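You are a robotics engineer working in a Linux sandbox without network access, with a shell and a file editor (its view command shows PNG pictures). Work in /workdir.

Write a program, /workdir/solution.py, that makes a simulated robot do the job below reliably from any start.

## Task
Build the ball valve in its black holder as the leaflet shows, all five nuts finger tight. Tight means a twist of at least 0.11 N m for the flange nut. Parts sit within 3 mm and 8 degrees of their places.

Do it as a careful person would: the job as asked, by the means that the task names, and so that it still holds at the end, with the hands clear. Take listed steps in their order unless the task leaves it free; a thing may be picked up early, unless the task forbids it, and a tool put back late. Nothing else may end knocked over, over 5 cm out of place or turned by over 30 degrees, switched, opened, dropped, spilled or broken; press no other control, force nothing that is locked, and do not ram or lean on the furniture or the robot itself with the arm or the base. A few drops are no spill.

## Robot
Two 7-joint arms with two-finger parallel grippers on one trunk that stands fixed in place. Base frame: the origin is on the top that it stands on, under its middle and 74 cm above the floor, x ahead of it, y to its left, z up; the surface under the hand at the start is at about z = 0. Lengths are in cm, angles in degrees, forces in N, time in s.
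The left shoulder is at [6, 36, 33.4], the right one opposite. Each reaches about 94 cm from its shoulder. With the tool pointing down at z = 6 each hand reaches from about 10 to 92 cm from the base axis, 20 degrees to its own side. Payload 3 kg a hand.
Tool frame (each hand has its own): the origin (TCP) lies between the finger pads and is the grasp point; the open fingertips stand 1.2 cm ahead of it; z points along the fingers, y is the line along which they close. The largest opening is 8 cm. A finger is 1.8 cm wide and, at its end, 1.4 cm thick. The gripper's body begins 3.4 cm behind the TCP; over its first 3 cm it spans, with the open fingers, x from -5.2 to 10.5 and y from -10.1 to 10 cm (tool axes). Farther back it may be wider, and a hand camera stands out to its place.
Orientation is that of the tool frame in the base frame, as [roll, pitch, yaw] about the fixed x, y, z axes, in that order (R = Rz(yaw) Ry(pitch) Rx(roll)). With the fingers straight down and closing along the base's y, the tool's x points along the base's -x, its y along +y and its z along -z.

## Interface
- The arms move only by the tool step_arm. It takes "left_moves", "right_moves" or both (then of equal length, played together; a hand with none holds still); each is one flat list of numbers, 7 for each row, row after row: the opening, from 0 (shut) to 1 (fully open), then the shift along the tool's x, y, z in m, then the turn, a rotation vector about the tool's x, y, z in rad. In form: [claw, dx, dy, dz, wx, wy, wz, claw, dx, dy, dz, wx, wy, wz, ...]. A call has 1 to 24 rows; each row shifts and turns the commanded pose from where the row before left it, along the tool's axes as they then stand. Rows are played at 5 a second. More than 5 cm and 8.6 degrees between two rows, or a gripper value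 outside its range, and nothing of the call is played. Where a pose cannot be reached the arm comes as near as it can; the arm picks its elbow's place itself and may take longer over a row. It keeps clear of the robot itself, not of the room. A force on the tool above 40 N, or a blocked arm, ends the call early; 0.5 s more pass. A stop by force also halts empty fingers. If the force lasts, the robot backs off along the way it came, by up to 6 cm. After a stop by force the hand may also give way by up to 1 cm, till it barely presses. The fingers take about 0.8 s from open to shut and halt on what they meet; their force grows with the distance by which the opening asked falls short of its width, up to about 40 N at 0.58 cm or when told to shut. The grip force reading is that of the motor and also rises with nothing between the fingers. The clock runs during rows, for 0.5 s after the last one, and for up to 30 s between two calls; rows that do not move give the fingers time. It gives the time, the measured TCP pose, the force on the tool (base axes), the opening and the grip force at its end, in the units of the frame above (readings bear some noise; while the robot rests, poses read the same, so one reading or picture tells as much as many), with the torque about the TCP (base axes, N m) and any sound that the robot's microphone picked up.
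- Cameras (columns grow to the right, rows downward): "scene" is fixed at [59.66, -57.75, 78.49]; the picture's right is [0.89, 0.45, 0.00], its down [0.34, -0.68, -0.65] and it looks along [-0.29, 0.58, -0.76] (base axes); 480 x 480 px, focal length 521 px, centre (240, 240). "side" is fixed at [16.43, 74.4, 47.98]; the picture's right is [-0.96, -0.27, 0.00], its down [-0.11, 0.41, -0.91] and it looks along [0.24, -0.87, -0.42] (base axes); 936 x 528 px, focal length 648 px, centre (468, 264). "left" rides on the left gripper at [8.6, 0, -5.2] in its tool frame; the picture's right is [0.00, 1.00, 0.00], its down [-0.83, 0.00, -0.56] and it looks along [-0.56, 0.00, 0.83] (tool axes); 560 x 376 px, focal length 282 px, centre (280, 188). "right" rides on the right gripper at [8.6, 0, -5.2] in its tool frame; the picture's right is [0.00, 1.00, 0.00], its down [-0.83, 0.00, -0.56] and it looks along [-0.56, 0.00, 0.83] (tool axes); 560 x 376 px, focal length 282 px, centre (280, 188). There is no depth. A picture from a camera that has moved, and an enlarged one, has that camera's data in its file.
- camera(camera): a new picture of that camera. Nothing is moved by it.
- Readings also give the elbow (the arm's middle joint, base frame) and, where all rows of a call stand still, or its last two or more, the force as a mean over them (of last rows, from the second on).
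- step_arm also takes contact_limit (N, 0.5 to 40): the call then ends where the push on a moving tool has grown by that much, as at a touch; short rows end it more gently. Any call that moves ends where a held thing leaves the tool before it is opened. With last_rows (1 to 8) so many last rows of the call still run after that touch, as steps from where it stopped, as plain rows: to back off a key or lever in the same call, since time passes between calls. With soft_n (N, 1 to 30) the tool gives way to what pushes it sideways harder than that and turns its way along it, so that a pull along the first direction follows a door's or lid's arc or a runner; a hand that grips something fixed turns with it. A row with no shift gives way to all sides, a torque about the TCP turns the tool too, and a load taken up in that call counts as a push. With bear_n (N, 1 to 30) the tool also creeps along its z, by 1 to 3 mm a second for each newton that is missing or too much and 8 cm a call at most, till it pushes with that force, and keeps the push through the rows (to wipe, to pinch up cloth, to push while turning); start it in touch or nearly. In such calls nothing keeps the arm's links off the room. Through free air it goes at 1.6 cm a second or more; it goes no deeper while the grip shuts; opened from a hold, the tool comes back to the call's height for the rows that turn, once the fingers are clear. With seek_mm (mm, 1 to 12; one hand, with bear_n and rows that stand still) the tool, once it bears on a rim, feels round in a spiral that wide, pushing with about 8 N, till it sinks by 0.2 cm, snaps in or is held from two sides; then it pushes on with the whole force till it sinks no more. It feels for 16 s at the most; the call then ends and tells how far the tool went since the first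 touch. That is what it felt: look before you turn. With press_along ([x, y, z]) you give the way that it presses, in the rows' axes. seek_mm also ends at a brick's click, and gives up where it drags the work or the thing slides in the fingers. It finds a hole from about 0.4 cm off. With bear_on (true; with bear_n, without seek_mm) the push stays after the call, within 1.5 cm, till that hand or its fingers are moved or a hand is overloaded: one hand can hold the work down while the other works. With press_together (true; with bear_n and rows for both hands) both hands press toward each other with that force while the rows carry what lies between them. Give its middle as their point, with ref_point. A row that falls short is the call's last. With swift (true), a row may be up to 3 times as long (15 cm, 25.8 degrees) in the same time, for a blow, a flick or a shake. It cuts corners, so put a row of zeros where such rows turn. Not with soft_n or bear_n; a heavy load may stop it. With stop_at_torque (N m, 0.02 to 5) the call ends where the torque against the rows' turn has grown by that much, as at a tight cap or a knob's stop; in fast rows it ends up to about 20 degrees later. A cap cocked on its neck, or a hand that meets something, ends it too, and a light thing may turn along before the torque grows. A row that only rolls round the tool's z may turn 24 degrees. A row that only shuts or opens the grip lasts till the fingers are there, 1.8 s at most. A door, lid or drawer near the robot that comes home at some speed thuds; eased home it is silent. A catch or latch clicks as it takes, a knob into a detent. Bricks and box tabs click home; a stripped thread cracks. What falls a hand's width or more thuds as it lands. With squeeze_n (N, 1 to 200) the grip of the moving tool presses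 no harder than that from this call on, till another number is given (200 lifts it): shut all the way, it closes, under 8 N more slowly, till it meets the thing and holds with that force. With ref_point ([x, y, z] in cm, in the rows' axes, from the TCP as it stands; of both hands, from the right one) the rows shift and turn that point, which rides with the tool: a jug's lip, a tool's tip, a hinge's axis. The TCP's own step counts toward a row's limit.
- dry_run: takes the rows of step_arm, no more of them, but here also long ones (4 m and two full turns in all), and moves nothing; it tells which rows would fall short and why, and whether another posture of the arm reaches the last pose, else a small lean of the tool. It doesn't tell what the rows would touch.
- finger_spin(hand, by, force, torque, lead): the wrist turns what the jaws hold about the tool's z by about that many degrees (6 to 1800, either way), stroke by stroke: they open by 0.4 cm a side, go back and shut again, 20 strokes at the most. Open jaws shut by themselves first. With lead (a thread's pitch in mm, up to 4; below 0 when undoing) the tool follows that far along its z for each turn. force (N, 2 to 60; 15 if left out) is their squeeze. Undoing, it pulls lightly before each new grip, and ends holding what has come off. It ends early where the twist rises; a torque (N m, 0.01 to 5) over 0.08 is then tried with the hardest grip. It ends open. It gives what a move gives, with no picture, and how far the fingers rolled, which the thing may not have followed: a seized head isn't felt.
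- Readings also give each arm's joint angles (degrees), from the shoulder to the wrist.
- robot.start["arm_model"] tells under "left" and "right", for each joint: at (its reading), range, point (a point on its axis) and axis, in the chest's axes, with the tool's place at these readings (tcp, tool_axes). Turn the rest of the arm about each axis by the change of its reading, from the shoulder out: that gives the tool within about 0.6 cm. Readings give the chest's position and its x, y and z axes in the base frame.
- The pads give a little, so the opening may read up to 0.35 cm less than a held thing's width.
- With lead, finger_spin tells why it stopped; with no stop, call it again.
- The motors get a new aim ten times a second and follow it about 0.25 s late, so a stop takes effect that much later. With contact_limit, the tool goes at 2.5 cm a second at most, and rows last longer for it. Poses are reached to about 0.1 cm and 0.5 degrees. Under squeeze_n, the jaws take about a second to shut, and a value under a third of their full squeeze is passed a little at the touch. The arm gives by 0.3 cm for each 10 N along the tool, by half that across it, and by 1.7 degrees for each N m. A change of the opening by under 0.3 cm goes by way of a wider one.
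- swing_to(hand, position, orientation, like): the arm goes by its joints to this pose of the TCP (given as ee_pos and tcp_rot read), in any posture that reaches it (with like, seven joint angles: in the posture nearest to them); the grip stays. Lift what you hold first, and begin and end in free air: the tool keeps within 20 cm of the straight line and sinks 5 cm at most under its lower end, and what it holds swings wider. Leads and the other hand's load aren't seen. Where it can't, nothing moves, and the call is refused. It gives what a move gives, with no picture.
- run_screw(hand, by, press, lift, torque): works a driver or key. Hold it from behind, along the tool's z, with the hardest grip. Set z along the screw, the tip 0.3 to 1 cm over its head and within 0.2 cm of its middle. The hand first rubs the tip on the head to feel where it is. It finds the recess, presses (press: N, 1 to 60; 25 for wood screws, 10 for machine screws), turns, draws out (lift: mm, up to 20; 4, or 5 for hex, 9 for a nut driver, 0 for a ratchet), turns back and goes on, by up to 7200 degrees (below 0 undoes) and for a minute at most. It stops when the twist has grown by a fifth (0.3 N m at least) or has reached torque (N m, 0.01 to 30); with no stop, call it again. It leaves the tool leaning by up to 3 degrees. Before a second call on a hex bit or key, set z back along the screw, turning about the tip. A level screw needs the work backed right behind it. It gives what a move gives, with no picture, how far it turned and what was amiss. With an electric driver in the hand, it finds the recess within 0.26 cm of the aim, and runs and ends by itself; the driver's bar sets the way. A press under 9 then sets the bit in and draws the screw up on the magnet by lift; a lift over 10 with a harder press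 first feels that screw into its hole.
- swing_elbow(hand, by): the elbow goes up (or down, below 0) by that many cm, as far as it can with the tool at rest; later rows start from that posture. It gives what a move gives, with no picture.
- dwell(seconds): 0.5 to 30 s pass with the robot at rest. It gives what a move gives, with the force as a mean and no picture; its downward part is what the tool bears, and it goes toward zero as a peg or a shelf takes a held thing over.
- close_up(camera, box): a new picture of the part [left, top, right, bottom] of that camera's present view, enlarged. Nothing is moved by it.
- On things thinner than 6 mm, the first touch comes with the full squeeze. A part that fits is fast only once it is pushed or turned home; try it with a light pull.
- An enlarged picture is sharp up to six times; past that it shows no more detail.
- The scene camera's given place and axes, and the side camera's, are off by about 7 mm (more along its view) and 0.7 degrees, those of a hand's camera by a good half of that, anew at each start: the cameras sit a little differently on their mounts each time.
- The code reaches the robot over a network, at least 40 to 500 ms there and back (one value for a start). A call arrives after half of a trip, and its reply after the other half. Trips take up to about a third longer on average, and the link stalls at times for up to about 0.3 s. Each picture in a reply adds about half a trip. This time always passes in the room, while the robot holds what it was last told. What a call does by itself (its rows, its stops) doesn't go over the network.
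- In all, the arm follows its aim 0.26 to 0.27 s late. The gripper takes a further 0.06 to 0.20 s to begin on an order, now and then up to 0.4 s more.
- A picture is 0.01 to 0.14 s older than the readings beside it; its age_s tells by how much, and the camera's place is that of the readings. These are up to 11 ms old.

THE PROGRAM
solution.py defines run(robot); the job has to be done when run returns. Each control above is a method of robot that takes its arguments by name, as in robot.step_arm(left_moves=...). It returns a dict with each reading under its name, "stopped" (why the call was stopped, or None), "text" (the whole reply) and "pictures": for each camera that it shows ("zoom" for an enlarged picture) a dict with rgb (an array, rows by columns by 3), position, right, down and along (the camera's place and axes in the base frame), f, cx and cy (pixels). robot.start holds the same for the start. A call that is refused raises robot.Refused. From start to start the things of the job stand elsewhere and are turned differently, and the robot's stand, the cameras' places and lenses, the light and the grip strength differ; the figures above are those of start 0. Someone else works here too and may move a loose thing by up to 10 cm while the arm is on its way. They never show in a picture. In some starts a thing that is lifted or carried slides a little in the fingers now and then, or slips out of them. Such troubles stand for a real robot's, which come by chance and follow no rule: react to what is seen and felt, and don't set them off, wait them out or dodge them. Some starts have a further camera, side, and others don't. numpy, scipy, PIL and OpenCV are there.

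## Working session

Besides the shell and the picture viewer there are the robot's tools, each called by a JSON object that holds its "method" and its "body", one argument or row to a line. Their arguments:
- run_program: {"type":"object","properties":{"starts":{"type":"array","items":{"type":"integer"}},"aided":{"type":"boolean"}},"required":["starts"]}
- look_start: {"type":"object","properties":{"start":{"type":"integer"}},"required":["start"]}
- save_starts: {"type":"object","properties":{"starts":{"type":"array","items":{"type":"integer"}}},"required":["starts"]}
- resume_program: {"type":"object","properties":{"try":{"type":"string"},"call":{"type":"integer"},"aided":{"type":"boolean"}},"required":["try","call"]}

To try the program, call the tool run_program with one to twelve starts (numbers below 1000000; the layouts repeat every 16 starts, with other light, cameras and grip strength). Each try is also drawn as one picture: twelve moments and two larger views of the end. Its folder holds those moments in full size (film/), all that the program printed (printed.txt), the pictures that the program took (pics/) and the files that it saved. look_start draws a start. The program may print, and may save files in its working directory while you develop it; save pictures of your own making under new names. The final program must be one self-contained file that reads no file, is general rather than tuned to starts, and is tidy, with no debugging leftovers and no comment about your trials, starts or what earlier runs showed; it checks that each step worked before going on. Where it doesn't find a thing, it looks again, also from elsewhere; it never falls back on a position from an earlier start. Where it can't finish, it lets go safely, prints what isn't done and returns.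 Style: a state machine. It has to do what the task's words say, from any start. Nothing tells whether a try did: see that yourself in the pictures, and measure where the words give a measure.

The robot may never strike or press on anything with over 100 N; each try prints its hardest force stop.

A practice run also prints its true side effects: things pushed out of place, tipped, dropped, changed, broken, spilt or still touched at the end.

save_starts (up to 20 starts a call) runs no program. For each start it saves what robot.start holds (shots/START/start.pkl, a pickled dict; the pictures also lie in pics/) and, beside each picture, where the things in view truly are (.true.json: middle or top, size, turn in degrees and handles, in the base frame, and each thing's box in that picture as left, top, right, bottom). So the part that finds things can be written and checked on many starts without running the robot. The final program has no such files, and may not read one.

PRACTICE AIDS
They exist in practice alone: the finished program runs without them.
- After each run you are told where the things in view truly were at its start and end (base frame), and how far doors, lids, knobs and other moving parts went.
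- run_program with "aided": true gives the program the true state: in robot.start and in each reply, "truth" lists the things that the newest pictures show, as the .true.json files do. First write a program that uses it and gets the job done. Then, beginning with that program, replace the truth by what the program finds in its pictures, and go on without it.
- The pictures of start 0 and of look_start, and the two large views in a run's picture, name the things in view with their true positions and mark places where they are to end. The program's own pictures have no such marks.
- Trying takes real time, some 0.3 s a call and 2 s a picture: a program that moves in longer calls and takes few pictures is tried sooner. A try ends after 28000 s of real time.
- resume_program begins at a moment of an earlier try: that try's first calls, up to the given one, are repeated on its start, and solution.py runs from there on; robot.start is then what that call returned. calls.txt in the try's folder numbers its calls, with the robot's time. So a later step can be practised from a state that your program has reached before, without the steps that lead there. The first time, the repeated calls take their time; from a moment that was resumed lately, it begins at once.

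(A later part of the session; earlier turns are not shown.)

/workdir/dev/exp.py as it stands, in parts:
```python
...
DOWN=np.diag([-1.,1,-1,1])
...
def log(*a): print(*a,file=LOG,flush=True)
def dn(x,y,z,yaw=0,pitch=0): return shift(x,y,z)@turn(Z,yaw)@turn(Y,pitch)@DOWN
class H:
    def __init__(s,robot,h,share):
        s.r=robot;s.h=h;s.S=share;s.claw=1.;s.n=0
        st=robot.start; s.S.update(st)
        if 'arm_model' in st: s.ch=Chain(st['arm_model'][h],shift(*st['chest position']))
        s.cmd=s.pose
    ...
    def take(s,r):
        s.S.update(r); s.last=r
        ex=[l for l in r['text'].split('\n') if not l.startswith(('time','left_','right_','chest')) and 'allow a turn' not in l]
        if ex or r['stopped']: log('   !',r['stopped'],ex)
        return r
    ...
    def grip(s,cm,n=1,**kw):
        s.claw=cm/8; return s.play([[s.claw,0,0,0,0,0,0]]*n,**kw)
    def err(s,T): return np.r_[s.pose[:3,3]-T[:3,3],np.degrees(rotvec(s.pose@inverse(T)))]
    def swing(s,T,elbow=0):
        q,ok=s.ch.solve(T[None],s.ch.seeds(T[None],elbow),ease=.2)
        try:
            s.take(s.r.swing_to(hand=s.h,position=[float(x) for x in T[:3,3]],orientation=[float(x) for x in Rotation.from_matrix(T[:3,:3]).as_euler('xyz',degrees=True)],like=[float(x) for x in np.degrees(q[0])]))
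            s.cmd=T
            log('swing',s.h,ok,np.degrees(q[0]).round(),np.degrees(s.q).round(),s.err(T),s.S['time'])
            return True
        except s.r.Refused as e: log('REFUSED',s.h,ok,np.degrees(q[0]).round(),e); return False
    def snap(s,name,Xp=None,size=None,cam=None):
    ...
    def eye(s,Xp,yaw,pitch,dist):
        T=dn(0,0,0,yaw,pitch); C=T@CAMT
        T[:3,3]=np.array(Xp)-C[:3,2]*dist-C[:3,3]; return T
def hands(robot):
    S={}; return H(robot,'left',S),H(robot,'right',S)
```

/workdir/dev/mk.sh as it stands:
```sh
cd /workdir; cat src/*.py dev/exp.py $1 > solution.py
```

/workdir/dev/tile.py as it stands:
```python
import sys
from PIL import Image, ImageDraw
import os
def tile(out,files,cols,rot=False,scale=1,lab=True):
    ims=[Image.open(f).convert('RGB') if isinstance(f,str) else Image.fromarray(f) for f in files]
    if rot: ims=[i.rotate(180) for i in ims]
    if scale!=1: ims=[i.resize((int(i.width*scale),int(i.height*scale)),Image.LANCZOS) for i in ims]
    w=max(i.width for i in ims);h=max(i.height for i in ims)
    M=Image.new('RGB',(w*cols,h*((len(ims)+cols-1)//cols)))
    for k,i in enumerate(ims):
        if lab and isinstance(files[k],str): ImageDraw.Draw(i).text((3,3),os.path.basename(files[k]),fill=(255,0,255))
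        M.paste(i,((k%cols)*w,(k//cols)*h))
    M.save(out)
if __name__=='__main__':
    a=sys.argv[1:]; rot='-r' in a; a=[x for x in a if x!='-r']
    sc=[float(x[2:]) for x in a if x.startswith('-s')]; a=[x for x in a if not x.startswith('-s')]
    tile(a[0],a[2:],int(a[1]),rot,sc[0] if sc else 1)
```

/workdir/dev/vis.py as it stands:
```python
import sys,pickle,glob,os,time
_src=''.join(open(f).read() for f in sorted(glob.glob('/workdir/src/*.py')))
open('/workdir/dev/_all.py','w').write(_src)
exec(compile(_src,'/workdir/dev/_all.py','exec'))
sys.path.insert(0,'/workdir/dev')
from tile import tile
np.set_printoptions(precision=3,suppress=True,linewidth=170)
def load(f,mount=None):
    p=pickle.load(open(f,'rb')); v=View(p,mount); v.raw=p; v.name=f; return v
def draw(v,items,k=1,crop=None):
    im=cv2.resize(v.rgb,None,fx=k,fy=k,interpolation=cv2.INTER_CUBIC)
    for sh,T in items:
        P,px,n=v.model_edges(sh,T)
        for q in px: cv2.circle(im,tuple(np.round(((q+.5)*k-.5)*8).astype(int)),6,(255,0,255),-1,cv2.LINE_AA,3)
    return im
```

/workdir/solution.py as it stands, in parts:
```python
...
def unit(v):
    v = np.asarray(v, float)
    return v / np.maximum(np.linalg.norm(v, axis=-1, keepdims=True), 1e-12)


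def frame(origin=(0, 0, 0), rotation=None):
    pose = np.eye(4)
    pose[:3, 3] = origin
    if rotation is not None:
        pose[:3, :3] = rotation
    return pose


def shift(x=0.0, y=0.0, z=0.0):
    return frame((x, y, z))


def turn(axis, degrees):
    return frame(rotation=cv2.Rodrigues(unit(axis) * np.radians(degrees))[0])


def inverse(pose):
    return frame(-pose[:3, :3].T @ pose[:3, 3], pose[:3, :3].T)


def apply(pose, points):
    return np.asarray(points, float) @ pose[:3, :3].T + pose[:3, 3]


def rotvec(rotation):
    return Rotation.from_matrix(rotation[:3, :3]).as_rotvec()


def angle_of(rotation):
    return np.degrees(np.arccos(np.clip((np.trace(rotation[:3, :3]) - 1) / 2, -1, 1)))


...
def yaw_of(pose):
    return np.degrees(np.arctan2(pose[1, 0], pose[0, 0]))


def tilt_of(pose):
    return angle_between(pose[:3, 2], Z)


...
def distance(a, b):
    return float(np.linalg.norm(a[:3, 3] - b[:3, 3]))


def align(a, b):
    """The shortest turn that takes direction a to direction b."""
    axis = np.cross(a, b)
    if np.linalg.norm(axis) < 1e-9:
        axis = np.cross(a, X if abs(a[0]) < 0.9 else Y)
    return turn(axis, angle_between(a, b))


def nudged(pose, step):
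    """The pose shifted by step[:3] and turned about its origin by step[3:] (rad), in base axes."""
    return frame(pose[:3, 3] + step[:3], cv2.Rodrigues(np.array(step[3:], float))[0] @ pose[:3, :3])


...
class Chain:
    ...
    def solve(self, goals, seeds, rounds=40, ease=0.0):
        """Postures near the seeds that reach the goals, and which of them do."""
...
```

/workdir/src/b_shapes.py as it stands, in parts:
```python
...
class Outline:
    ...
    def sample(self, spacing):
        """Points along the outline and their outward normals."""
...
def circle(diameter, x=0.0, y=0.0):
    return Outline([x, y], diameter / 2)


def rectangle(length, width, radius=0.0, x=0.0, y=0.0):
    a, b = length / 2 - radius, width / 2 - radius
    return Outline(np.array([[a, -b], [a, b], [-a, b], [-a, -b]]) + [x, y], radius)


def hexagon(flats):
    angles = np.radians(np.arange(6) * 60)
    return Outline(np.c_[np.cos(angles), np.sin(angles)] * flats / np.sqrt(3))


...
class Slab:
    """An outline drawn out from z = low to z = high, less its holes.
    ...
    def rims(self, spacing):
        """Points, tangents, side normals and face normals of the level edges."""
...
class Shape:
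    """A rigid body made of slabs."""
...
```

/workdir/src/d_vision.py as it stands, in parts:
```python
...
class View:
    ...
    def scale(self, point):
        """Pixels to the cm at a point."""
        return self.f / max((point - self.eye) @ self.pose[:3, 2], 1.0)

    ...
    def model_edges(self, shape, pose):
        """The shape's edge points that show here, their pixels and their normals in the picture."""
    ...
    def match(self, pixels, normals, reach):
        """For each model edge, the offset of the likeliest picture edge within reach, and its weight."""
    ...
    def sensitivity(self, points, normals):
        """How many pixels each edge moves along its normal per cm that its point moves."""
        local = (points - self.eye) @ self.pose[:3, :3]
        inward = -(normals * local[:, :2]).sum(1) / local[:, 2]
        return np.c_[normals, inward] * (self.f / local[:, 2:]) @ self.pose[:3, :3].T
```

```bash
cd /workdir; R=$(ls -d runs/* | tail -1); cut -c1-250 $R/log.txt | awk 'NR<24 || /REF|!/';  python3 dev/tile.py v/a.png 3 -r $R/hand_y.png $R/hand_mx.png $R/hand_px.png $R/ball0.png $R/ball1.png $R/trunk.png
```

```text
swing right [ True] [ -8. -44.   1. 163.   0.  62.  -8.] [ -8. -45.   0. 163.   0.  61.  -8.] [-0.02 -0.06  0.03  0.   -0.2   0.1 ] 2.5
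go [-0.11  0.11  0.    0.1   0.    0.  ]
zero [-0.07  0.12  0.03 -0.   -0.    0.  ]
zero [-0.07  0.12  0.03 -0.   -0.    0.  ]
dwell [-0.07  0.12  0.03 -0.   -0.    0.  ]
corr [ 0.02 -0.07  0.   -0.   -0.    0.  ]
corr [ 0.01 -0.07 -0.01 -0.   -0.    0.  ]
corr [ 0.05  0.06  0.02 -0.   -0.    0.  ]
corr [-0.06  0.   -0.09 -0.   -0.    0.  ]
x.03 [-0.06  0.01 -0.08 -0.   -0.    0.  ]
x.03 [-0.06  0.01 -0.08 -0.   -0.    0.  ]
x.03 [-0.06  0.01 -0.08 -0.   -0.    0.  ]
x.03 [-0.15 -0.02 -0.11 -0.   -0.    0.  ]
z1 [-0.13 -0.01 -1.06 -0.   -0.    0.  ]
z1 [-0.13 -0.03 -2.   -0.   -0.    0.  ]
z1 [-0.15  0.06 -3.03 -0.   -0.    0.  ]
swing right [ True] [  19.  -42.   -8.  164.   60.   60. -110.] [  20.  -42.   -9.  164.   59.   60. -110.] [ 0.02 -0.02 -0.   -0.1   0.   -0.2 ] 22.4
swing right [ True] [-27. -51.  -3. 166.  -2.  65. -28.] [-27. -50.  -3. 166.  -2.  65. -28.] [ 0.03 -0.04  0.    0.1   0.1  -0.1 ] 35.6
swing left [False] [ 24. -35.  -1. 174.  29.  28. -92.] [ 107.  -38.  -77.  159.  130.  -33. -196.] [ 0.   -0.    0.01 -0.    0.1   0.07] 43.7
swing left [False] [ 34. -35.   6. 174.   6.  35.  -6.] [-15. -74.  76. 174.  74.  76. -49.] [ 0.03 -0.01 -0.01 -0.05 -0.22 -0.1 ] 50.0
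swing left [ True] [ 28. -15.   5. 161.  15.  52.  21.] [ 27. -15.   6. 161.  15.  52.  21.] [-0.    0.01 -0.05 -0.    0.1   0.1 ] 53.1
swing left [ True] [  19.   -7.   -0.  164.   38.   23. -107.] [  23.   -7.   -5.  164.   37.   23. -106.] [ 0.05 -0.03 -0.07  0.1   0.19 -0.05] 57.2
swing left [ True] [ 24. -12.   5. 165.   2.  26.  -3.] [ 22. -12.   7. 165.   4.  26.  -4.] [ 0.02  0.03 -0.02 -0.04  0.14  0.1 ] 60.7
REFUSED left [ True] [ 81.  28.  10. 104. -12.  67. -13.] it found no way there; nothing moved
REFUSED left [ True] [ 75.  14.  12. 131.  -5.  35.  11.] it found no way there; nothing moved
```

View /workdir/v/a.png

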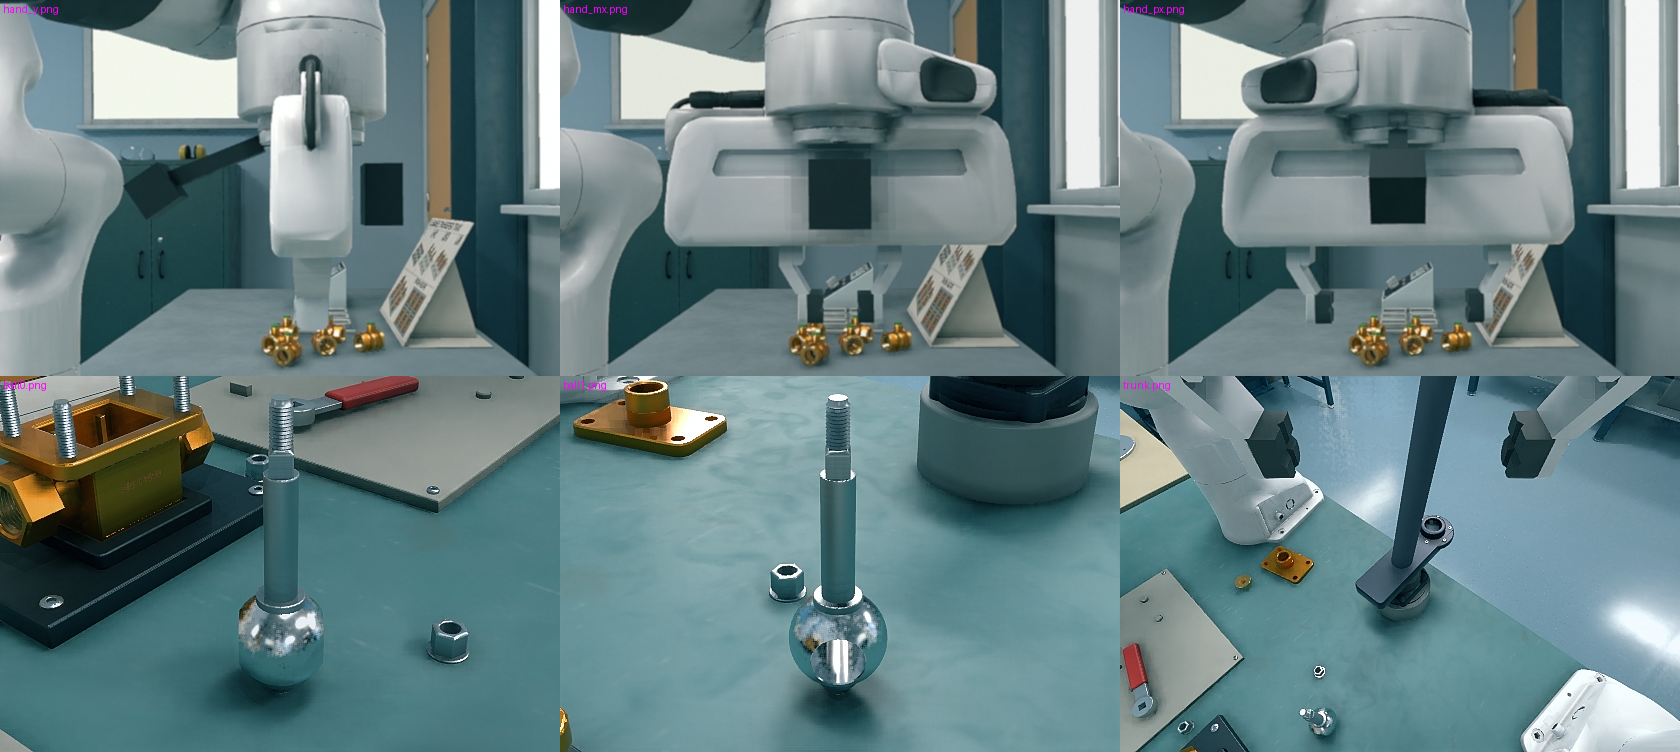

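```bash
cd /workdir
cat >> src/d_vision.py <<'E'
def fit(shape, pose, views, spread, reaches=(0.3, 0.2, 0.12, 0.07, 0.05), prior=None):
    """Pull the shape's edges onto those in the views.

    spread gives how far the pose may plausibly lie from the prior: three shifts (cm) and three turns
    (degrees) along the base axes, or a 6 x 6 matrix whose columns are such steps (cm and rad).
    """
    prior = pose if prior is None else prior
    if np.ndim(spread) == 1:
        spread = np.diag(np.r_[spread[:3], np.radians(spread[3:])])
    for reach in reaches:
        blocks = []
        for view in views:
            points, pixels, normals = view.model_edges(shape, pose)
            if len(points) >= 5:
                limit = max(2.5, reach * view.scale(pose[:3, 3]))
                offsets, worth = view.match(pixels, normals, limit)
                gain = view.sensitivity(points, normals)
                slopes = np.c_[gain, np.cross(points - pose[:3, 3], gain)]
                blocks.append(np.c_[np.c_[slopes, offsets] / limit, worth])
        if not blocks:
            break
        rows = np.vstack(blocks)
        moved = np.r_[pose[:3, 3] - prior[:3, 3], rotvec(pose @ inverse(prior))]
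        amounts = robust_solve(rows[:, :6] @ spread, rows[:, 6] + rows[:, :6] @ moved, rows[:, 7], rows[:, 6])
        pose = nudged(prior, spread @ amounts)
    return pose


def robust_solve(slopes, offsets, worth, misfit):
    """Least squares that shrugs off stray matches; each unknown has a prior of one."""
    for width in (1.0, 0.6, 0.4, 0.3, 0.25):
        weights = 4 * worth / (1 + (misfit / width) ** 2) ** 1.5
        normal = slopes.T @ (slopes * weights[:, None]) + np.eye(slopes.shape[1])
        amounts = np.linalg.solve(normal, slopes.T @ (weights * offsets))
        misfit = offsets - slopes @ amounts
    return amounts


def support(shape, pose, views, slack=0.04):
    """The share of the shape's visible edges that the views bear out."""
    found = []
    for view in views:
        points, pixels, normals = view.model_edges(shape, pose)
        if len(points) >= 5:
            limit = max(1.0, slack * view.scale(pose[:3, 3]))
            offsets, worth = view.match(pixels, normals, 2 * limit + 1)
            found.append(np.minimum(2.5 * worth, 1) * np.exp(-(offsets / limit) ** 4 / 2))
    found = np.concatenate(found + [np.zeros(5)])
    return float(found.mean())


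E
cat >> dev/vis.py <<'E'
from scipy.spatial import cKDTree
def dimfit(mk,d,T,views,spread,reaches=(.4,.3,.2,.12,.08,.06,.05,.04,.04),fixed=(),sd=.1):
    d=dict(d); names=[k for k in d if k not in fixed]; d0=dict(d)
    T=fit(mk(d),T,views,spread,(.5,.4,.3,.2)); 
    for reach in reaches:
        sh=mk(d); S2={k:mk({**d,k:d[k]+1e-6}) for k in names}; rows=[]
        for v in views:
            P,px,n=v.model_edges(sh,T); lim=max(2.5,reach*v.scale(T[:3,3])); off,ww=v.match(px,n,lim); S=v.sensitivity(P,n)
            j=np.zeros((len(P),len(names))); eye=apply(inverse(T),v.eye)
            A=np.concatenate([sh.rims]+sh.contours(eye),1)[0]; idx=cKDTree(A).query(apply(inverse(T),P))[1]
            for k,nm in enumerate(names):
                Bq=np.concatenate([S2[nm].rims]+S2[nm].contours(eye),1)[0]
                if len(Bq)==len(A): j[:,k]=(((Bq-A)[idx]/1e-6)@T[:3,:3].T*S).sum(1)
            rows.append(np.c_[np.c_[S,np.cross(P-T[:3,3],S),j,off]/lim,ww])
        r=np.vstack(rows); sc=np.r_[spread[:3],np.radians(spread[3:]),[sd]*len(names)]
        x=robust_solve(r[:,:-2]*sc,r[:,-2],r[:,-1],r[:,-2])*sc
        T=nudged(T,x[:6])
        for k,nm in enumerate(names): d[nm]+=x[6+k]
    print(' pose',T[:3,3],round(yaw_of(T),1),round(tilt_of(T),1),'sup %.2f'%support(mk(d),T,views),{k:round(float(x),3) for k,x in d.items()})
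    return d,T
E
cat >> src/b_shapes.py <<'E'
class BallShape(Shape):
    """Slabs on top of a sphere that is bored along x."""

    def __init__(self, slabs, centre, radius, bore, spacing=0.15):
        super().__init__(slabs, spacing)
        self.centre, self.radius = centre * Z, radius
        self.flat = np.sqrt(radius ** 2 - bore ** 2 / 4)
        mouth = Slab(circle(2 * radius), -self.flat, self.flat, (circle(bore),), "h")
        for side in (90, -90):
            mouth.pose = frame(self.centre) @ turn(Y, side)
            rim = mouth.rims(spacing)
            rim[2] = rim[0] - self.centre
            self.rims = np.concatenate([self.rims, rim], axis=1)

    def depth(self, points):
        return np.maximum(super().depth(points), self.radius - np.linalg.norm(points - self.centre, axis=-1))

    def hides(self, points, eye):
        ray = unit(eye - points)
        nearest = points + ray * np.maximum(((self.centre - points) * ray).sum(1), 0)[:, None]
        inside = np.linalg.norm(nearest - self.centre, axis=1) < self.radius - 0.02
        return super().hides(points, eye) | (inside & (np.abs(nearest[:, 0]) < self.flat))

    def contours(self, eye):
        sight = eye - self.centre
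        axes = align(Z, unit(sight))[:3, :3]
        rise = min(self.radius / np.linalg.norm(sight), 0.9)
        ring = circle(2).sample(self.spacing / self.radius)[1]
        normals = np.c_[ring * np.sqrt(1 - rise ** 2), np.full(len(ring), rise)] @ axes.T
        tangents = np.c_[-ring[:, 1], ring[:, 0], np.zeros(len(ring))] @ axes.T
        facing = np.outer(np.where(np.abs(normals[:, 0]) * self.radius < self.flat, 1, -1), sight)
        return super().contours(eye) + [np.stack([self.centre + self.radius * normals, tangents, facing, facing])]


E
cat > dev/dims.py <<'E'
exec(open('/workdir/dev/vis.py').read())
M=pickle.load(open('dev/mount0.pkl','rb')); R='runs/005_start0/'
def vs(n,h,k): return [load(R+'%s%d.pkl'%(n,i),M[h]) for i in range(k)]
out=[]
def go(n,mk,d,T,views,spread,show=0,**kw):
    print(n,end=''); d,T=dimfit(mk,d,T,views,np.array(spread,float),**kw); out.append(draw(views[show],[(mk(d),T)])); return d,T
UP=[.5,.5,.01,.01,.01,10]; Q=[(1,1),(1,-1),(-1,1),(-1,-1)]
go('ball',lambda d:BallShape([Slab(circle(d['cd']),3.8,d['cz'],edges='t'),Slab(circle(d['sd']),d['cz'],d['sz'],edges='ts'),Slab(rectangle(d['q'],d['q']),d['sz'],d['qz'],edges='ts'),Slab(circle(d['td']),d['qz'],d['tz'],edges='ts'),Slab(circle(d['pd']),0,.6,edges='bs')],d['c'],d['r'],d['b']),
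   dict(cd=1.6,cz=4.1,sd=1.2,sz=9,q=.85,qz=9.9,td=.8,tz=11.6,pd=1,c=2.3,r=1.8,b=2),shift(22.2,5.1,0)@turn(Z,38),vs('ball','left',3),UP,1)
go('seat',lambda d:Shape([Slab(rectangle(d['h'],d['w'],d['r']),-d['t']/2,d['t']/2,(circle(d['b']),),pose=turn(Y,90)),Slab(rectangle(1.5,4.7),-2,-.7,edges='')]),dict(h=3.8,w=3.8,r=.5,t=.6,b=2),shift(29.5,17.5,2.7)@turn(Z,-90),vs('seat','left',3),[.5,.5,.1,1,1,3])
ring=lambda d:Shape([Slab(circle(d['d']),0,d['h'],(circle(d['b']),))],.1)
ringp=lambda d:Shape([Slab(circle(d['d']),0,d['h'],(circle(d['b']),)),Slab(circle(d['b']-.1),0,.55,edges='')],.1)
go('thrust',ringp,dict(d=2.2,h=.3,b=1.3),shift(37,17.5,1.6),vs('wash','left',3),[.5,.5,.03,.01,.01,.01],2)
go('steel',ringp,dict(d=2.2,h=.2,b=.9),shift(43.5,17.5,1.6),vs('wash','left',3),[.5,.5,.03,.01,.01,.01]); out.pop()
go('pack',ring,dict(d=2,h=.8,b=1.3),shift(45,2.1,0),vs('pack','left',2),[.5,.5,.01,.01,.01,.01])
go('gasket',lambda d:Shape([Slab(rectangle(d['l'],d['w'],d['r']),0,d['h'],(rectangle(d['ol'],d['ow']),*[circle(d['b'],a*d['x'],b*d['y']) for a,b in Q]))]),dict(l=9,w=5.6,r=.9,h=.2,ol=4.8,ow=4.2,b=1,x=3.5,y=1.9),shift(41.9,25.3,1.4)@turn(Z,-91)@turn(Y,-11),vs('gasket','left',3),[.5,.5,.3,5,5,3],1)
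go('lever',lambda d:Shape([Slab(circle(d['d']),0,d['h'],(rectangle(d['q'],d['q']),)),Slab(rectangle(3,d['nw'],x=2.6),d['n0'],d['n1'],edges=''),Slab(rectangle(d['e']-d['s'],d['w'],.2,x=(d['e']+d['s'])/2),d['g0'],d['g1'])]),dict(d=2.6,h=1,q=.9,nw=1.6,n0=.3,n1=.7,s=3.5,e=11.2,w=2,g0=0,g1=1),shift(36.1,-20.2,1.6)@turn(Z,-101)@turn(Y,-3)@shift(-4.95,0,-.5),vs('lever','right',3),[.5,.5,.1,3,3,3],1)
go('nut',lambda d:Shape([Slab(circle(d['d']),0,d['f'],edges='t'),Slab(hexagon(d['a']),d['f'],d['h'],(circle(d['b']),),edges='tsh')],.08),dict(d=1.7,f=.15,a=1.3,h=1.2,b=.85),shift(44.1,-5.6,0)@turn(Z,-36),vs('nut','right',3),UP)
R4='runs/004_start0/'
def ld4(n,h):
    v=load(R4+n+'.pkl',M[h]); return v
go('bush',lambda d:Shape([Slab(circle(d['s']),0,d['f'],edges='bs'),Slab(circle(d['d']),d['f'],d['h'],(circle(d['b']),))],.1),dict(s=2,f=.5,d=2.8,h=1.3,b=1.3),shift(16.8,-23.5,0),[ld4('bush2','left'),ld4('bush','right')],[.5,.5,.01,.01,.01,.01])
go('bonnet',lambda d:Shape([Slab(rectangle(d['l'],d['w'],d['r']),0,d['h'],[circle(d['b'],a*3.5,b*1.9) for a,b in Q]),Slab(circle(d['d']),d['h'],d['t'],(circle(d['c']),),edges='tsh')]),dict(l=9,w=5.6,r=.9,h=.8,b=1,d=2.8,t=3.1,c=2.1),shift(9.1,-20.8,0)@turn(Z,-77),[ld4('bonnet','left')],[.5,.5,.01,.01,.01,5])
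v=load(R+'hand_y.pkl',M['right']); st=v.raw['state']
for n in ('hand_y','hand_px'):
    v=load(R+n+'.pkl',M['right']); st=v.raw['state']; T=frame(st['left_ee_pos'],Rotation.from_euler('xyz',st['left_tcp_rot'],degrees=True).as_matrix())
    def hit(px,ax,val):
        o=apply(inverse(T),v.eye); r=T[:3,:3].T@v.ray(np.array([559-px[0],375-px[1]],float)); return o+r*(val-o[ax])/r[ax]
    if n=='hand_y':
        print(' body',[hit(p,1,-9.5).round(1) for p in [(271,250),(352,250),(272,100)]],'cam',[hit(p,1,-1.4).round(1) for p in [(123,185),(147,218),(180,193),(156,162)]],'box',[hit(p,1,-1.6).round(1) for p in [(361,164),(402,225)]],'wrist',[hit(p,1,0).round(1) for p in [(238,115),(387,115)]])
    else: print(' body',[hit(p,0,1.5).round(1) for p in [(103,243),(454,243)]],'cam',[hit(p,0,9).round(1) for p in [(251,222),(305,222)]],'fing',[hit(p,0,.9).round(1) for p in [(213,322),(196,322),(194,293),(166,266),(166,246),(190,246)]],'btn',hit((122,100),0,3).round(1))
tile('v/a.png',out,3,rot=True)
E
python3 dev/dims.py
```

```text
ball pose [22.265  5.09   0.012] 38.4 0.0 sup 0.78 {'cd': 1.744, 'cz': 4.215, 'sd': 1.186, 'sz': 8.925, 'q': 0.813, 'qz': 9.849, 'td': 0.759, 'tz': 11.516, 'pd': 0.928, 'c': 2.389, 'r': 1.811, 'b': 1.966}
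seat pose [29.551 17.478  2.625] -89.9 1.0 sup 0.83 {'h': 3.739, 'w': 3.826, 'r': 0.582, 't': 0.651, 'b': 2.286}
thrust pose [37.059 17.514  1.626] -0.0 0.0 sup 0.88 {'d': 2.197, 'h': 0.2, 'b': 1.101}
steel pose [43.561 17.524  1.567] -0.0 0.0 sup 0.85 {'d': 2.09, 'h': 0.214, 'b': 0.949}
pack pose [45.016  2.149  0.025] 0.0 0.0 sup 0.96 {'d': 1.997, 'h': 0.693, 'b': 1.269}
gasket pose [41.925 25.368  1.5  ] -90.8 10.9 sup 0.96 {'l': 9.005, 'w': 5.63, 'r': 0.977, 'h': 0.001, 'ol': 4.506, 'ow': 3.922, 'b': 0.924, 'x': 3.502, 'y': 1.904}
lever pose [ 37.097 -15.262   1.245] -100.7 4.5 sup 0.82 {'d': 2.543, 'h': 0.979, 'q': 0.863, 'nw': 1.6, 'n0': 0.3, 'n1': 0.7, 's': 3.442, 'e': 11.144, 'w': 1.915, 'g0': -0.235, 'g1': 0.685}
nut pose [44.214 -5.631 -0.009] -65.3 0.0 sup 0.83 {'d': 1.664, 'f': 0.077, 'a': 1.296, 'h': 1.132, 'b': 0.867}
bush pose [ 16.839 -23.464   0.002] -0.0 0.0 sup 0.84 {'s': 1.88, 'f': 0.498, 'd': 2.71, 'h': 1.246, 'b': 1.254}
bonnet pose [  9.101 -20.813  -0.005] -76.8 0.0 sup 0.83 {'l': 9.046, 'w': 5.612, 'r': 0.949, 'h': 0.695, 'b': 0.94, 'd': 2.807, 't': 2.924, 'c': 2.063}
 body [array([ 1.7, -9.5, -3.8]), array([-1.8, -9.5, -3.7]), array([  1.7,  -9.5, -10.3])] cam [array([10.8, -1.4, -6.9]), array([ 9.4, -1.4, -5. ]), array([ 7.5, -1.4, -6.4]), array([ 8.9, -1.4, -8.2])] box [array([-2.8, -1.6, -8. ]), array([-5.1, -1.6, -4.5])] wrist [array([  4.3,   0. , -11. ]), array([ -4.5,   0. , -11. ])]
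 body [array([ 1.5, 10. , -3.6]), array([  1.5, -10. ,  -3.5])] cam [array([ 9. ,  1.2, -5. ]), array([ 9. , -1.2, -5. ])] fing [array([0.9, 3.8, 1.1]), array([0.9, 4.8, 1.1]), array([ 0.9,  4.9, -0.6]), array([ 0.9,  6.5, -2.2]), array([ 0.9,  6.5, -3.4]), array([ 0.9,  5.1, -3.3])] btn [  3.    8.4 -11.5]
```

View /workdir/v/a.png

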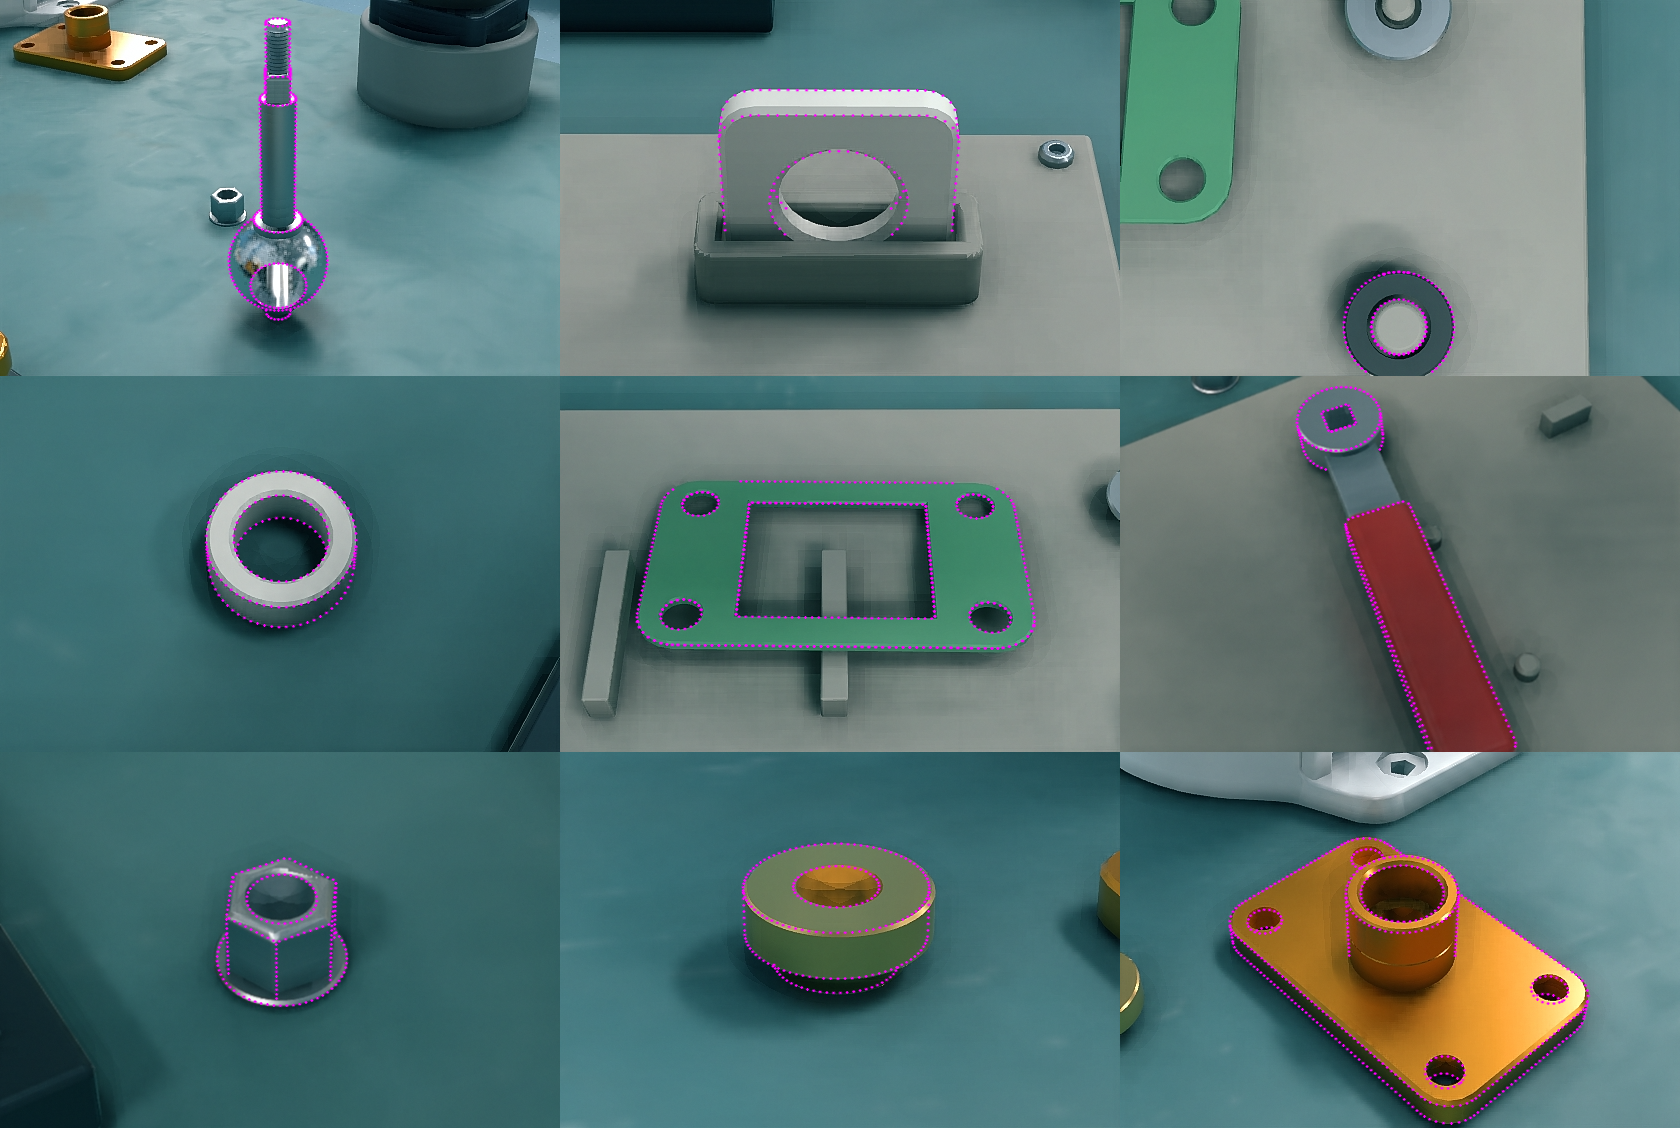

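```bash
cd /workdir
cat > dev/exp2.py <<'E'
HS=shift(36.06,1.02,0)@turn(Z,-89.9)
def up(T,z): return shift(z=z)@T
def exact(A,T,tol=.04,n=4):
    A.go(T)
    for i in range(n):
        if np.abs(A.err(T)[:2]).max()<tol: break
        A.go(T)
    log('  exact',i,A.err(T))
def pick(A,name,T,width,squeeze=200,h=6,hi=20):
    A.grip(min(8,width+1.2))
    U=T.copy(); U[2,3]=hi
    if distance(A.pose,U)>12 or angle_of(inverse(A.pose)@U)>40:
        if not A.swing(U): A.go(U)
    A.go(T@shift(z=-h)); exact(A,T@shift(z=-1.5)); A.go(T,T0=T@shift(z=-1.5),step=.5,contact_limit=6); log('  at',A.err(T),A.force)
    A.grip(0,squeeze_n=squeeze); A.grip(0,2); log('pick',name,A.opening,A.S[A.h+'_grasp_force'],A.force)
    G=A.pose
    A.go(up(T,2),T0=T,step=.7); A.go(U); log('  lifted',A.opening)
    A.snap(name+'_hand',apply(A.pose,[0,0,1]),max(5,width*2))
    return G
def descend(A,T,dz,limit=6,step=.25):
    A.go(up(T,-dz),T0=T,step=step,contact_limit=limit); log('  down',A.err(up(T,-dz)),A.force,A.last['stopped'])
def carry(A,T,hi=21):
    U=T.copy(); U[2,3]=hi; A.go(U); exact(A,T)
def release(A,w,hi=21):
    A.grip(w); A.grip(w,2); U=A.pose.copy(); U[2,3]=hi; A.go(U)
def check(A,name,z=6,w=12,pitch=10):
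    yw=yaw_of(A.pose@DOWN); A.go(A.eye([36.06,1.02,z],yw,pitch,22)); p=A.snap(name,[36.06,1.02,z],w)
    log('truth',[(t['name'],t['centre'],t['yaw'],t['tilt']) for t in p['truth'] or [] if np.hypot(t['centre'][0]-36,t['centre'][1]-1)<7 and 'housing' not in t['name']])
E
cat > dev/e1.py <<'E'
def run(robot):
    L,R=hands(robot)
    R.swing(dn(36,-40,30,0))
    for k,(y,sx) in enumerate([(17.5,1.9),(24.0,-1.9)]):
        pick(L,'seat%d'%k,dn(29.55,y,4.8,0),.6+1)
        T=HS@dn(sx,0,8.7,90); carry(L,T); L.snap('seat%d_over'%k,apply(HS,[sx,0,7]),8)
        descend(L,T,1.15); release(L,1.4); check(L,'seat%d_in'%k)
    pick(L,'ball',dn(22.25,5.09,10.25,38.3-90),1.5)
    T=HS@dn(0,0,10.25+6.6,90); carry(L,T); descend(L,T,5.4,step=.4); release(L,2.5); check(L,'ball_in',8,16)
    pick(L,'thrust',dn(37.06,17.51,1.3+1.2,0),2.2)
    T=HS@dn(0,0,14.3,90); carry(L,T); L.snap('thrust_over',apply(HS,[0,0,13]),6); descend(L,T,4.3,step=.4); release(L,3); check(L,'thrust_in',8,16)
    G=shift(41.925,25.368,1.45)@turn(Z,-90.8)@turn(Y,-10.9)
    log(G)
    L.snap('g',[41.9,25.3,1.5],30)
E
cat > dev/mk.sh <<'E'
cd /workdir; cat src/*.py dev/exp.py dev/exp2.py $1 > solution.py
E
sh dev/mk.sh dev/e1.py; sed -i 's/print(.pose.,T\[:3,3\],/print(" pose",T[:3,3],T[:3,2],/; s/print(. pose.,T\[:3,3\],round/print(" pose",T[:3,3],T[:3,2],round/' dev/vis.py; python3 dev/dims.py | grep "gasket\|lever" | cut -c1-90
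```

```text
gasket pose [41.925 25.368  1.5  ] [ 0.19  -0.002  0.982] -90.8 10.9 sup 0.96 {'l': 9.005,
lever pose [ 37.097 -15.262   1.245] [-0.076 -0.017  0.997] -100.7 4.5 sup 0.82 {'d': 2.54
```

{"method": "run_program", "body": {
  "starts": [0],
  "aided": true
}}

```text
start 0: the program ran to its end; ended at 110 s after 92 calls; force stops 0; side effects: none; picture: runs/006_start0/film.png
truly, at the start (base frame, cm): valve seat middle [29.5, 17.5, 2.7], turned -90.0 degrees; valve seat middle [29.5, 24.0, 2.7], turned -90.0 degrees; valve ball middle [22.2, 5.1, 5.8], turned 38.0 degrees; thrust washer middle [37.0, 17.5, 1.8], turned -90.0 degrees; bonnet gasket middle [41.9, 25.3, 1.5], turned -91.0 degrees; valve bonnet middle [9.1, -20.8, 1.6], turned -77.0 degrees; packing ring middle [45.0, 2.1, 0.4], turned -151.0 degrees; gland bush middle [16.8, -23.5, 0.6], turned -166.0 degrees; valve lever middle [36.1, -20.2, 1.6], turned -101.0 degrees; steel washer middle [43.5, 17.5, 1.7], turned -90.0 degrees; flange nut middle [18.3, -0.9, 0.6], turned -80.0 degrees; flange nut middle [35.0, -9.3, 0.6], turned 123.0 degrees; flange nut middle [62.0, -22.3, 0.6], turned -164.0 degrees; flange nut middle [44.1, -5.6, 0.6], turned -36.0 degrees; flange nut middle [39.2, -35.1, 1.4], turned -19.0 degrees; leaflet middle [62.1, 5.6, 13.3], turned -96.0 degrees
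truly, at the end (base frame, cm): valve seat middle [36.0, -0.9, 4.0], turned -90.0 degrees; valve seat middle [36.1, 2.9, 4.0], turned -90.0 degrees; valve ball middle [36.0, 1.0, 7.4], turned 90.0 degrees; thrust washer middle [36.0, 1.0, 6.0], turned -91.0 degrees; bonnet gasket middle [41.9, 25.3, 1.5], turned -91.0 degrees; valve bonnet middle [9.1, -20.8, 1.6], turned -77.0 degrees; packing ring middle [45.0, 2.1, 0.4], turned -151.0 degrees; gland bush middle [16.8, -23.5, 0.6], turned -166.0 degrees; valve lever middle [36.1, -20.2, 1.6], turned -101.0 degrees; steel washer middle [43.5, 17.5, 1.7], turned -90.0 degrees; flange nut middle [18.3, -0.9, 0.6], turned -80.0 degrees; flange nut middle [35.0, -9.3, 0.6], turned 123.0 degrees; flange nut middle [62.0, -22.3, 0.6], turned -164.0 degrees; flange nut middle [44.1, -5.6, 0.6], turned -36.0 degrees; flange nut middle [39.2, -35.1, 1.4], turned -19.0 degrees; ball valve housing middle [36.0, 1.0, 5.0], turned -90.0 degrees
```

```bash
cd /workdir; R=$(ls -d runs/* | tail -1); grep -v ^swing $R/log.txt | cut -c1-250 | head -n -4; tail -1 $R/calls.txt;  python3 dev/tile.py v/a.png 4 -r -s0.75 $R/seat0_hand.png $R/seat0_over.png $R/seat0_in.png $R/seat1_in.png $R/ball_hand.png $R/ball_in.png $R/thrust_over.png $R/thrust_in.png
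```

```text
  exact 0 [-0.01  0.01 -0.02  0.4  -0.1  -0.3 ]
  at [ 0.04  0.02 -0.06  0.3  -0.   -0.3 ] [ 0.   0.5 -0.6]
pick seat0 0.57 39.6 [ 0.  -0.3  0.5]
  lifted 0.57
  exact 1 [-0.02  0.02 -0.06  0.   -0.1  -0.1 ]
  down [ 0.03  0.01 -0.04  0.1  -0.1  -0.2 ] [ 0.1 -0.1  0.4] None
truth [('valve seat', [36.0, -0.9, 4.0], -90.0, 0)]
  exact 1 [-0.02  0.01  0.    0.1  -0.   -0.  ]
  at [-0.04  0.02 -0.02  0.1   0.1  -0.  ] [-0.3 -0.9  0.7]
pick seat1 0.6 40.0 [ 0.5 -0.1  0.1]
  lifted 0.6
  exact 0 [ 0.02  0.01  0.01 -0.1  -0.   -0.1 ]
  down [ 0.03  0.    0.06 -0.1  -0.1  -0.  ] [-1.3  0.4 -0.2] None
truth [('valve seat', [36.0, -0.9, 4.0], -90.0, 0), ('valve seat', [36.1, 2.9, 4.0], -90.0, 0)]
  exact 3 [-0.02  0.    0.04 -0.08 -0.06 -0.2 ]
  at [-0.03  0.03 -0.05  0.   -0.    0.3 ] [ 0.3 -0.4  0.1]
pick ball 0.76 39.5 [ 0.5 -0.4  0.8]
  lifted 0.76
  exact 2 [ 0.04 -0.01  0.07  0.1   0.    0.  ]
   ! stopped in row 14 (left hand): the force on the tool changed by as much as was asked; the commanded pose now lies on the row's line, as far along as the tool got ["stopped in row 14 (left hand): the force on the tool changed by as much as was as
  down [ 0.11 -0.04  0.42 -0.3  -0.1  -0.  ] [ 0.8  0.  -1.1] stopped in row 14 (left hand): the force on the tool changed by as much as was asked; the commanded pose now lies on the row's line, as far along as the tool got
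truth [('valve seat', [36.0, -0.9, 4.0], -90.0, 0), ('valve seat', [36.1, 2.9, 4.0], -90.0, 0), ('valve ball', [36.0, 1.0, 7.4], 90.0, 0)]
  exact 3 [-0.06  0.04 -0.07  0.3  -0.4   0.  ]
  at [-0.06  0.03 -0.05  0.3  -0.4   0.  ] [ 0.8 -0.8  0. ]
pick thrust 2.11 40.2 [0.  0.  0.3]
  lifted 2.11
  exact 3 [ 0.1   0.    0.02  0.1  -0.   -0.4 ]
  down [ 0.05  0.    0.07  0.1  -0.   -0.4 ] [ 1.1 -0.7 -0.5] None
truth [('valve seat', [36.0, -0.9, 4.0], -90.0, 0), ('valve seat', [36.1, 2.9, 4.0], -90.0, 0), ('valve ball', [36.0, 1.0, 7.4], 90.0, 0), ('thrust washer', [36.0, 1.0, 6.0], -91.0, 0)]
92 110.4 s close_up
```

View /workdir/v/a.png

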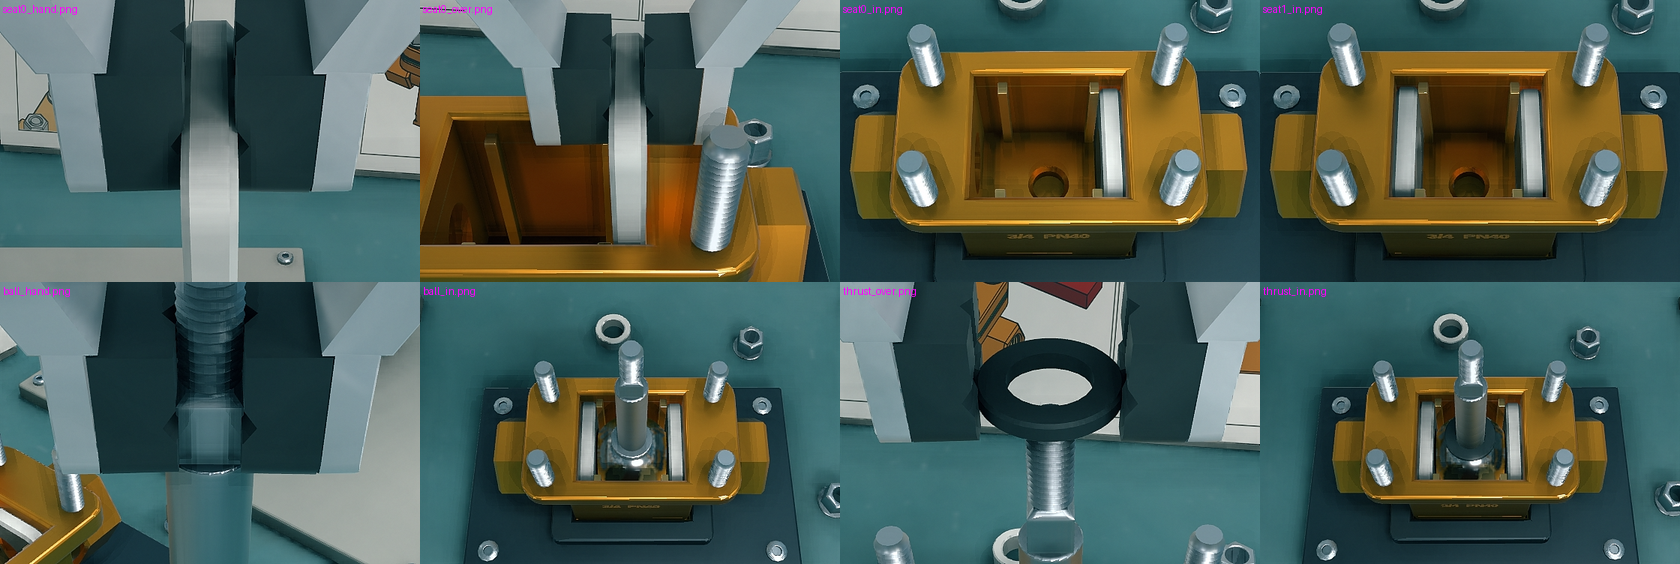

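```bash
cd /workdir
sed -i "s|if 'arm_model' in st: s.ch=Chain(st\['arm_model'\]\[h\],shift(\*st\['chest position'\]))|am=st.get('arm_model') or pickle.load(open('/workdir/shots/0/start.pkl','rb'))['arm_model']; s.ch=Chain(am[h],shift(0,0,33.4))|" dev/exp.py
sed -i "s|if ex or r\['stopped'\]: log('   !',r\['stopped'\],ex)|if ex: log('   !',[e[:330] for e in ex])|; s|A.force,A.last\['stopped'\])|A.force)|" dev/exp.py dev/exp2.py
cat > dev/e1.py <<'E'
def run(robot):
    L,R=hands(robot); L.claw=L.opening/8
    G=frame((41.925,25.368,1.35))@align(Z,np.array([.19,-.002,.982]))@turn(Z,-90.8)
    g=dn(-2.9,0,1.2-.03,180)
    pick(L,'gasket',G@g,5.6)
    T=HS@shift(z=13.8)@g; carry(L,T); T2=up(T,-4.6); L.go(T2); exact(L,T2); L.snap('gasket_over',apply(HS,[0,0,9]),12); descend(L,T2,2.85,step=.3); release(L,6.8); check(L,'gasket_in',8,16)
    B=shift(9.1,-20.81,0)@turn(Z,-76.8); g=dn(0,0,1.2+1.8,0)
    L.go(dn(28,-8,22,-77)); L.go(up(B@g,15))
    pick(L,'bonnet',B@g,2.8,hi=18)
    L.go(dn(28,-8,22,-77))
    T=HS@shift(z=13.8)@g; carry(L,T); T2=up(T,-4.6); L.go(T2,step=.5,contact_limit=6); exact(L,T2); L.snap('bonnet_over',apply(HS,[0,0,9]),12); descend(L,T2,2.4,step=.3); release(L,4); check(L,'bonnet_in',8,16)
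    L.swing(dn(36,40,30,0))
    N=shift(44.21,-5.63,0)@turn(Z,-65.3+60); g=dn(0,0,1.2+.25,0)
    pick(R,'nut',N@g,1.3)
    yw=np.degrees(np.arctan2(1.9,-3.5))
    T=HS@shift(3.5,-1.9,9.1)@turn(Z,yw)@g; carry(R,T); R.snap('nut_over',apply(T,[0,0,1]),5); descend(R,T,1.0,step=.1,limit=4); R.snap('nut_on',apply(T,[0,0,1.5]),5)
    log(robot.dwell(seconds=.5)['text'])
E
sh dev/mk.sh dev/e1.py
```

```text
(no output)
```

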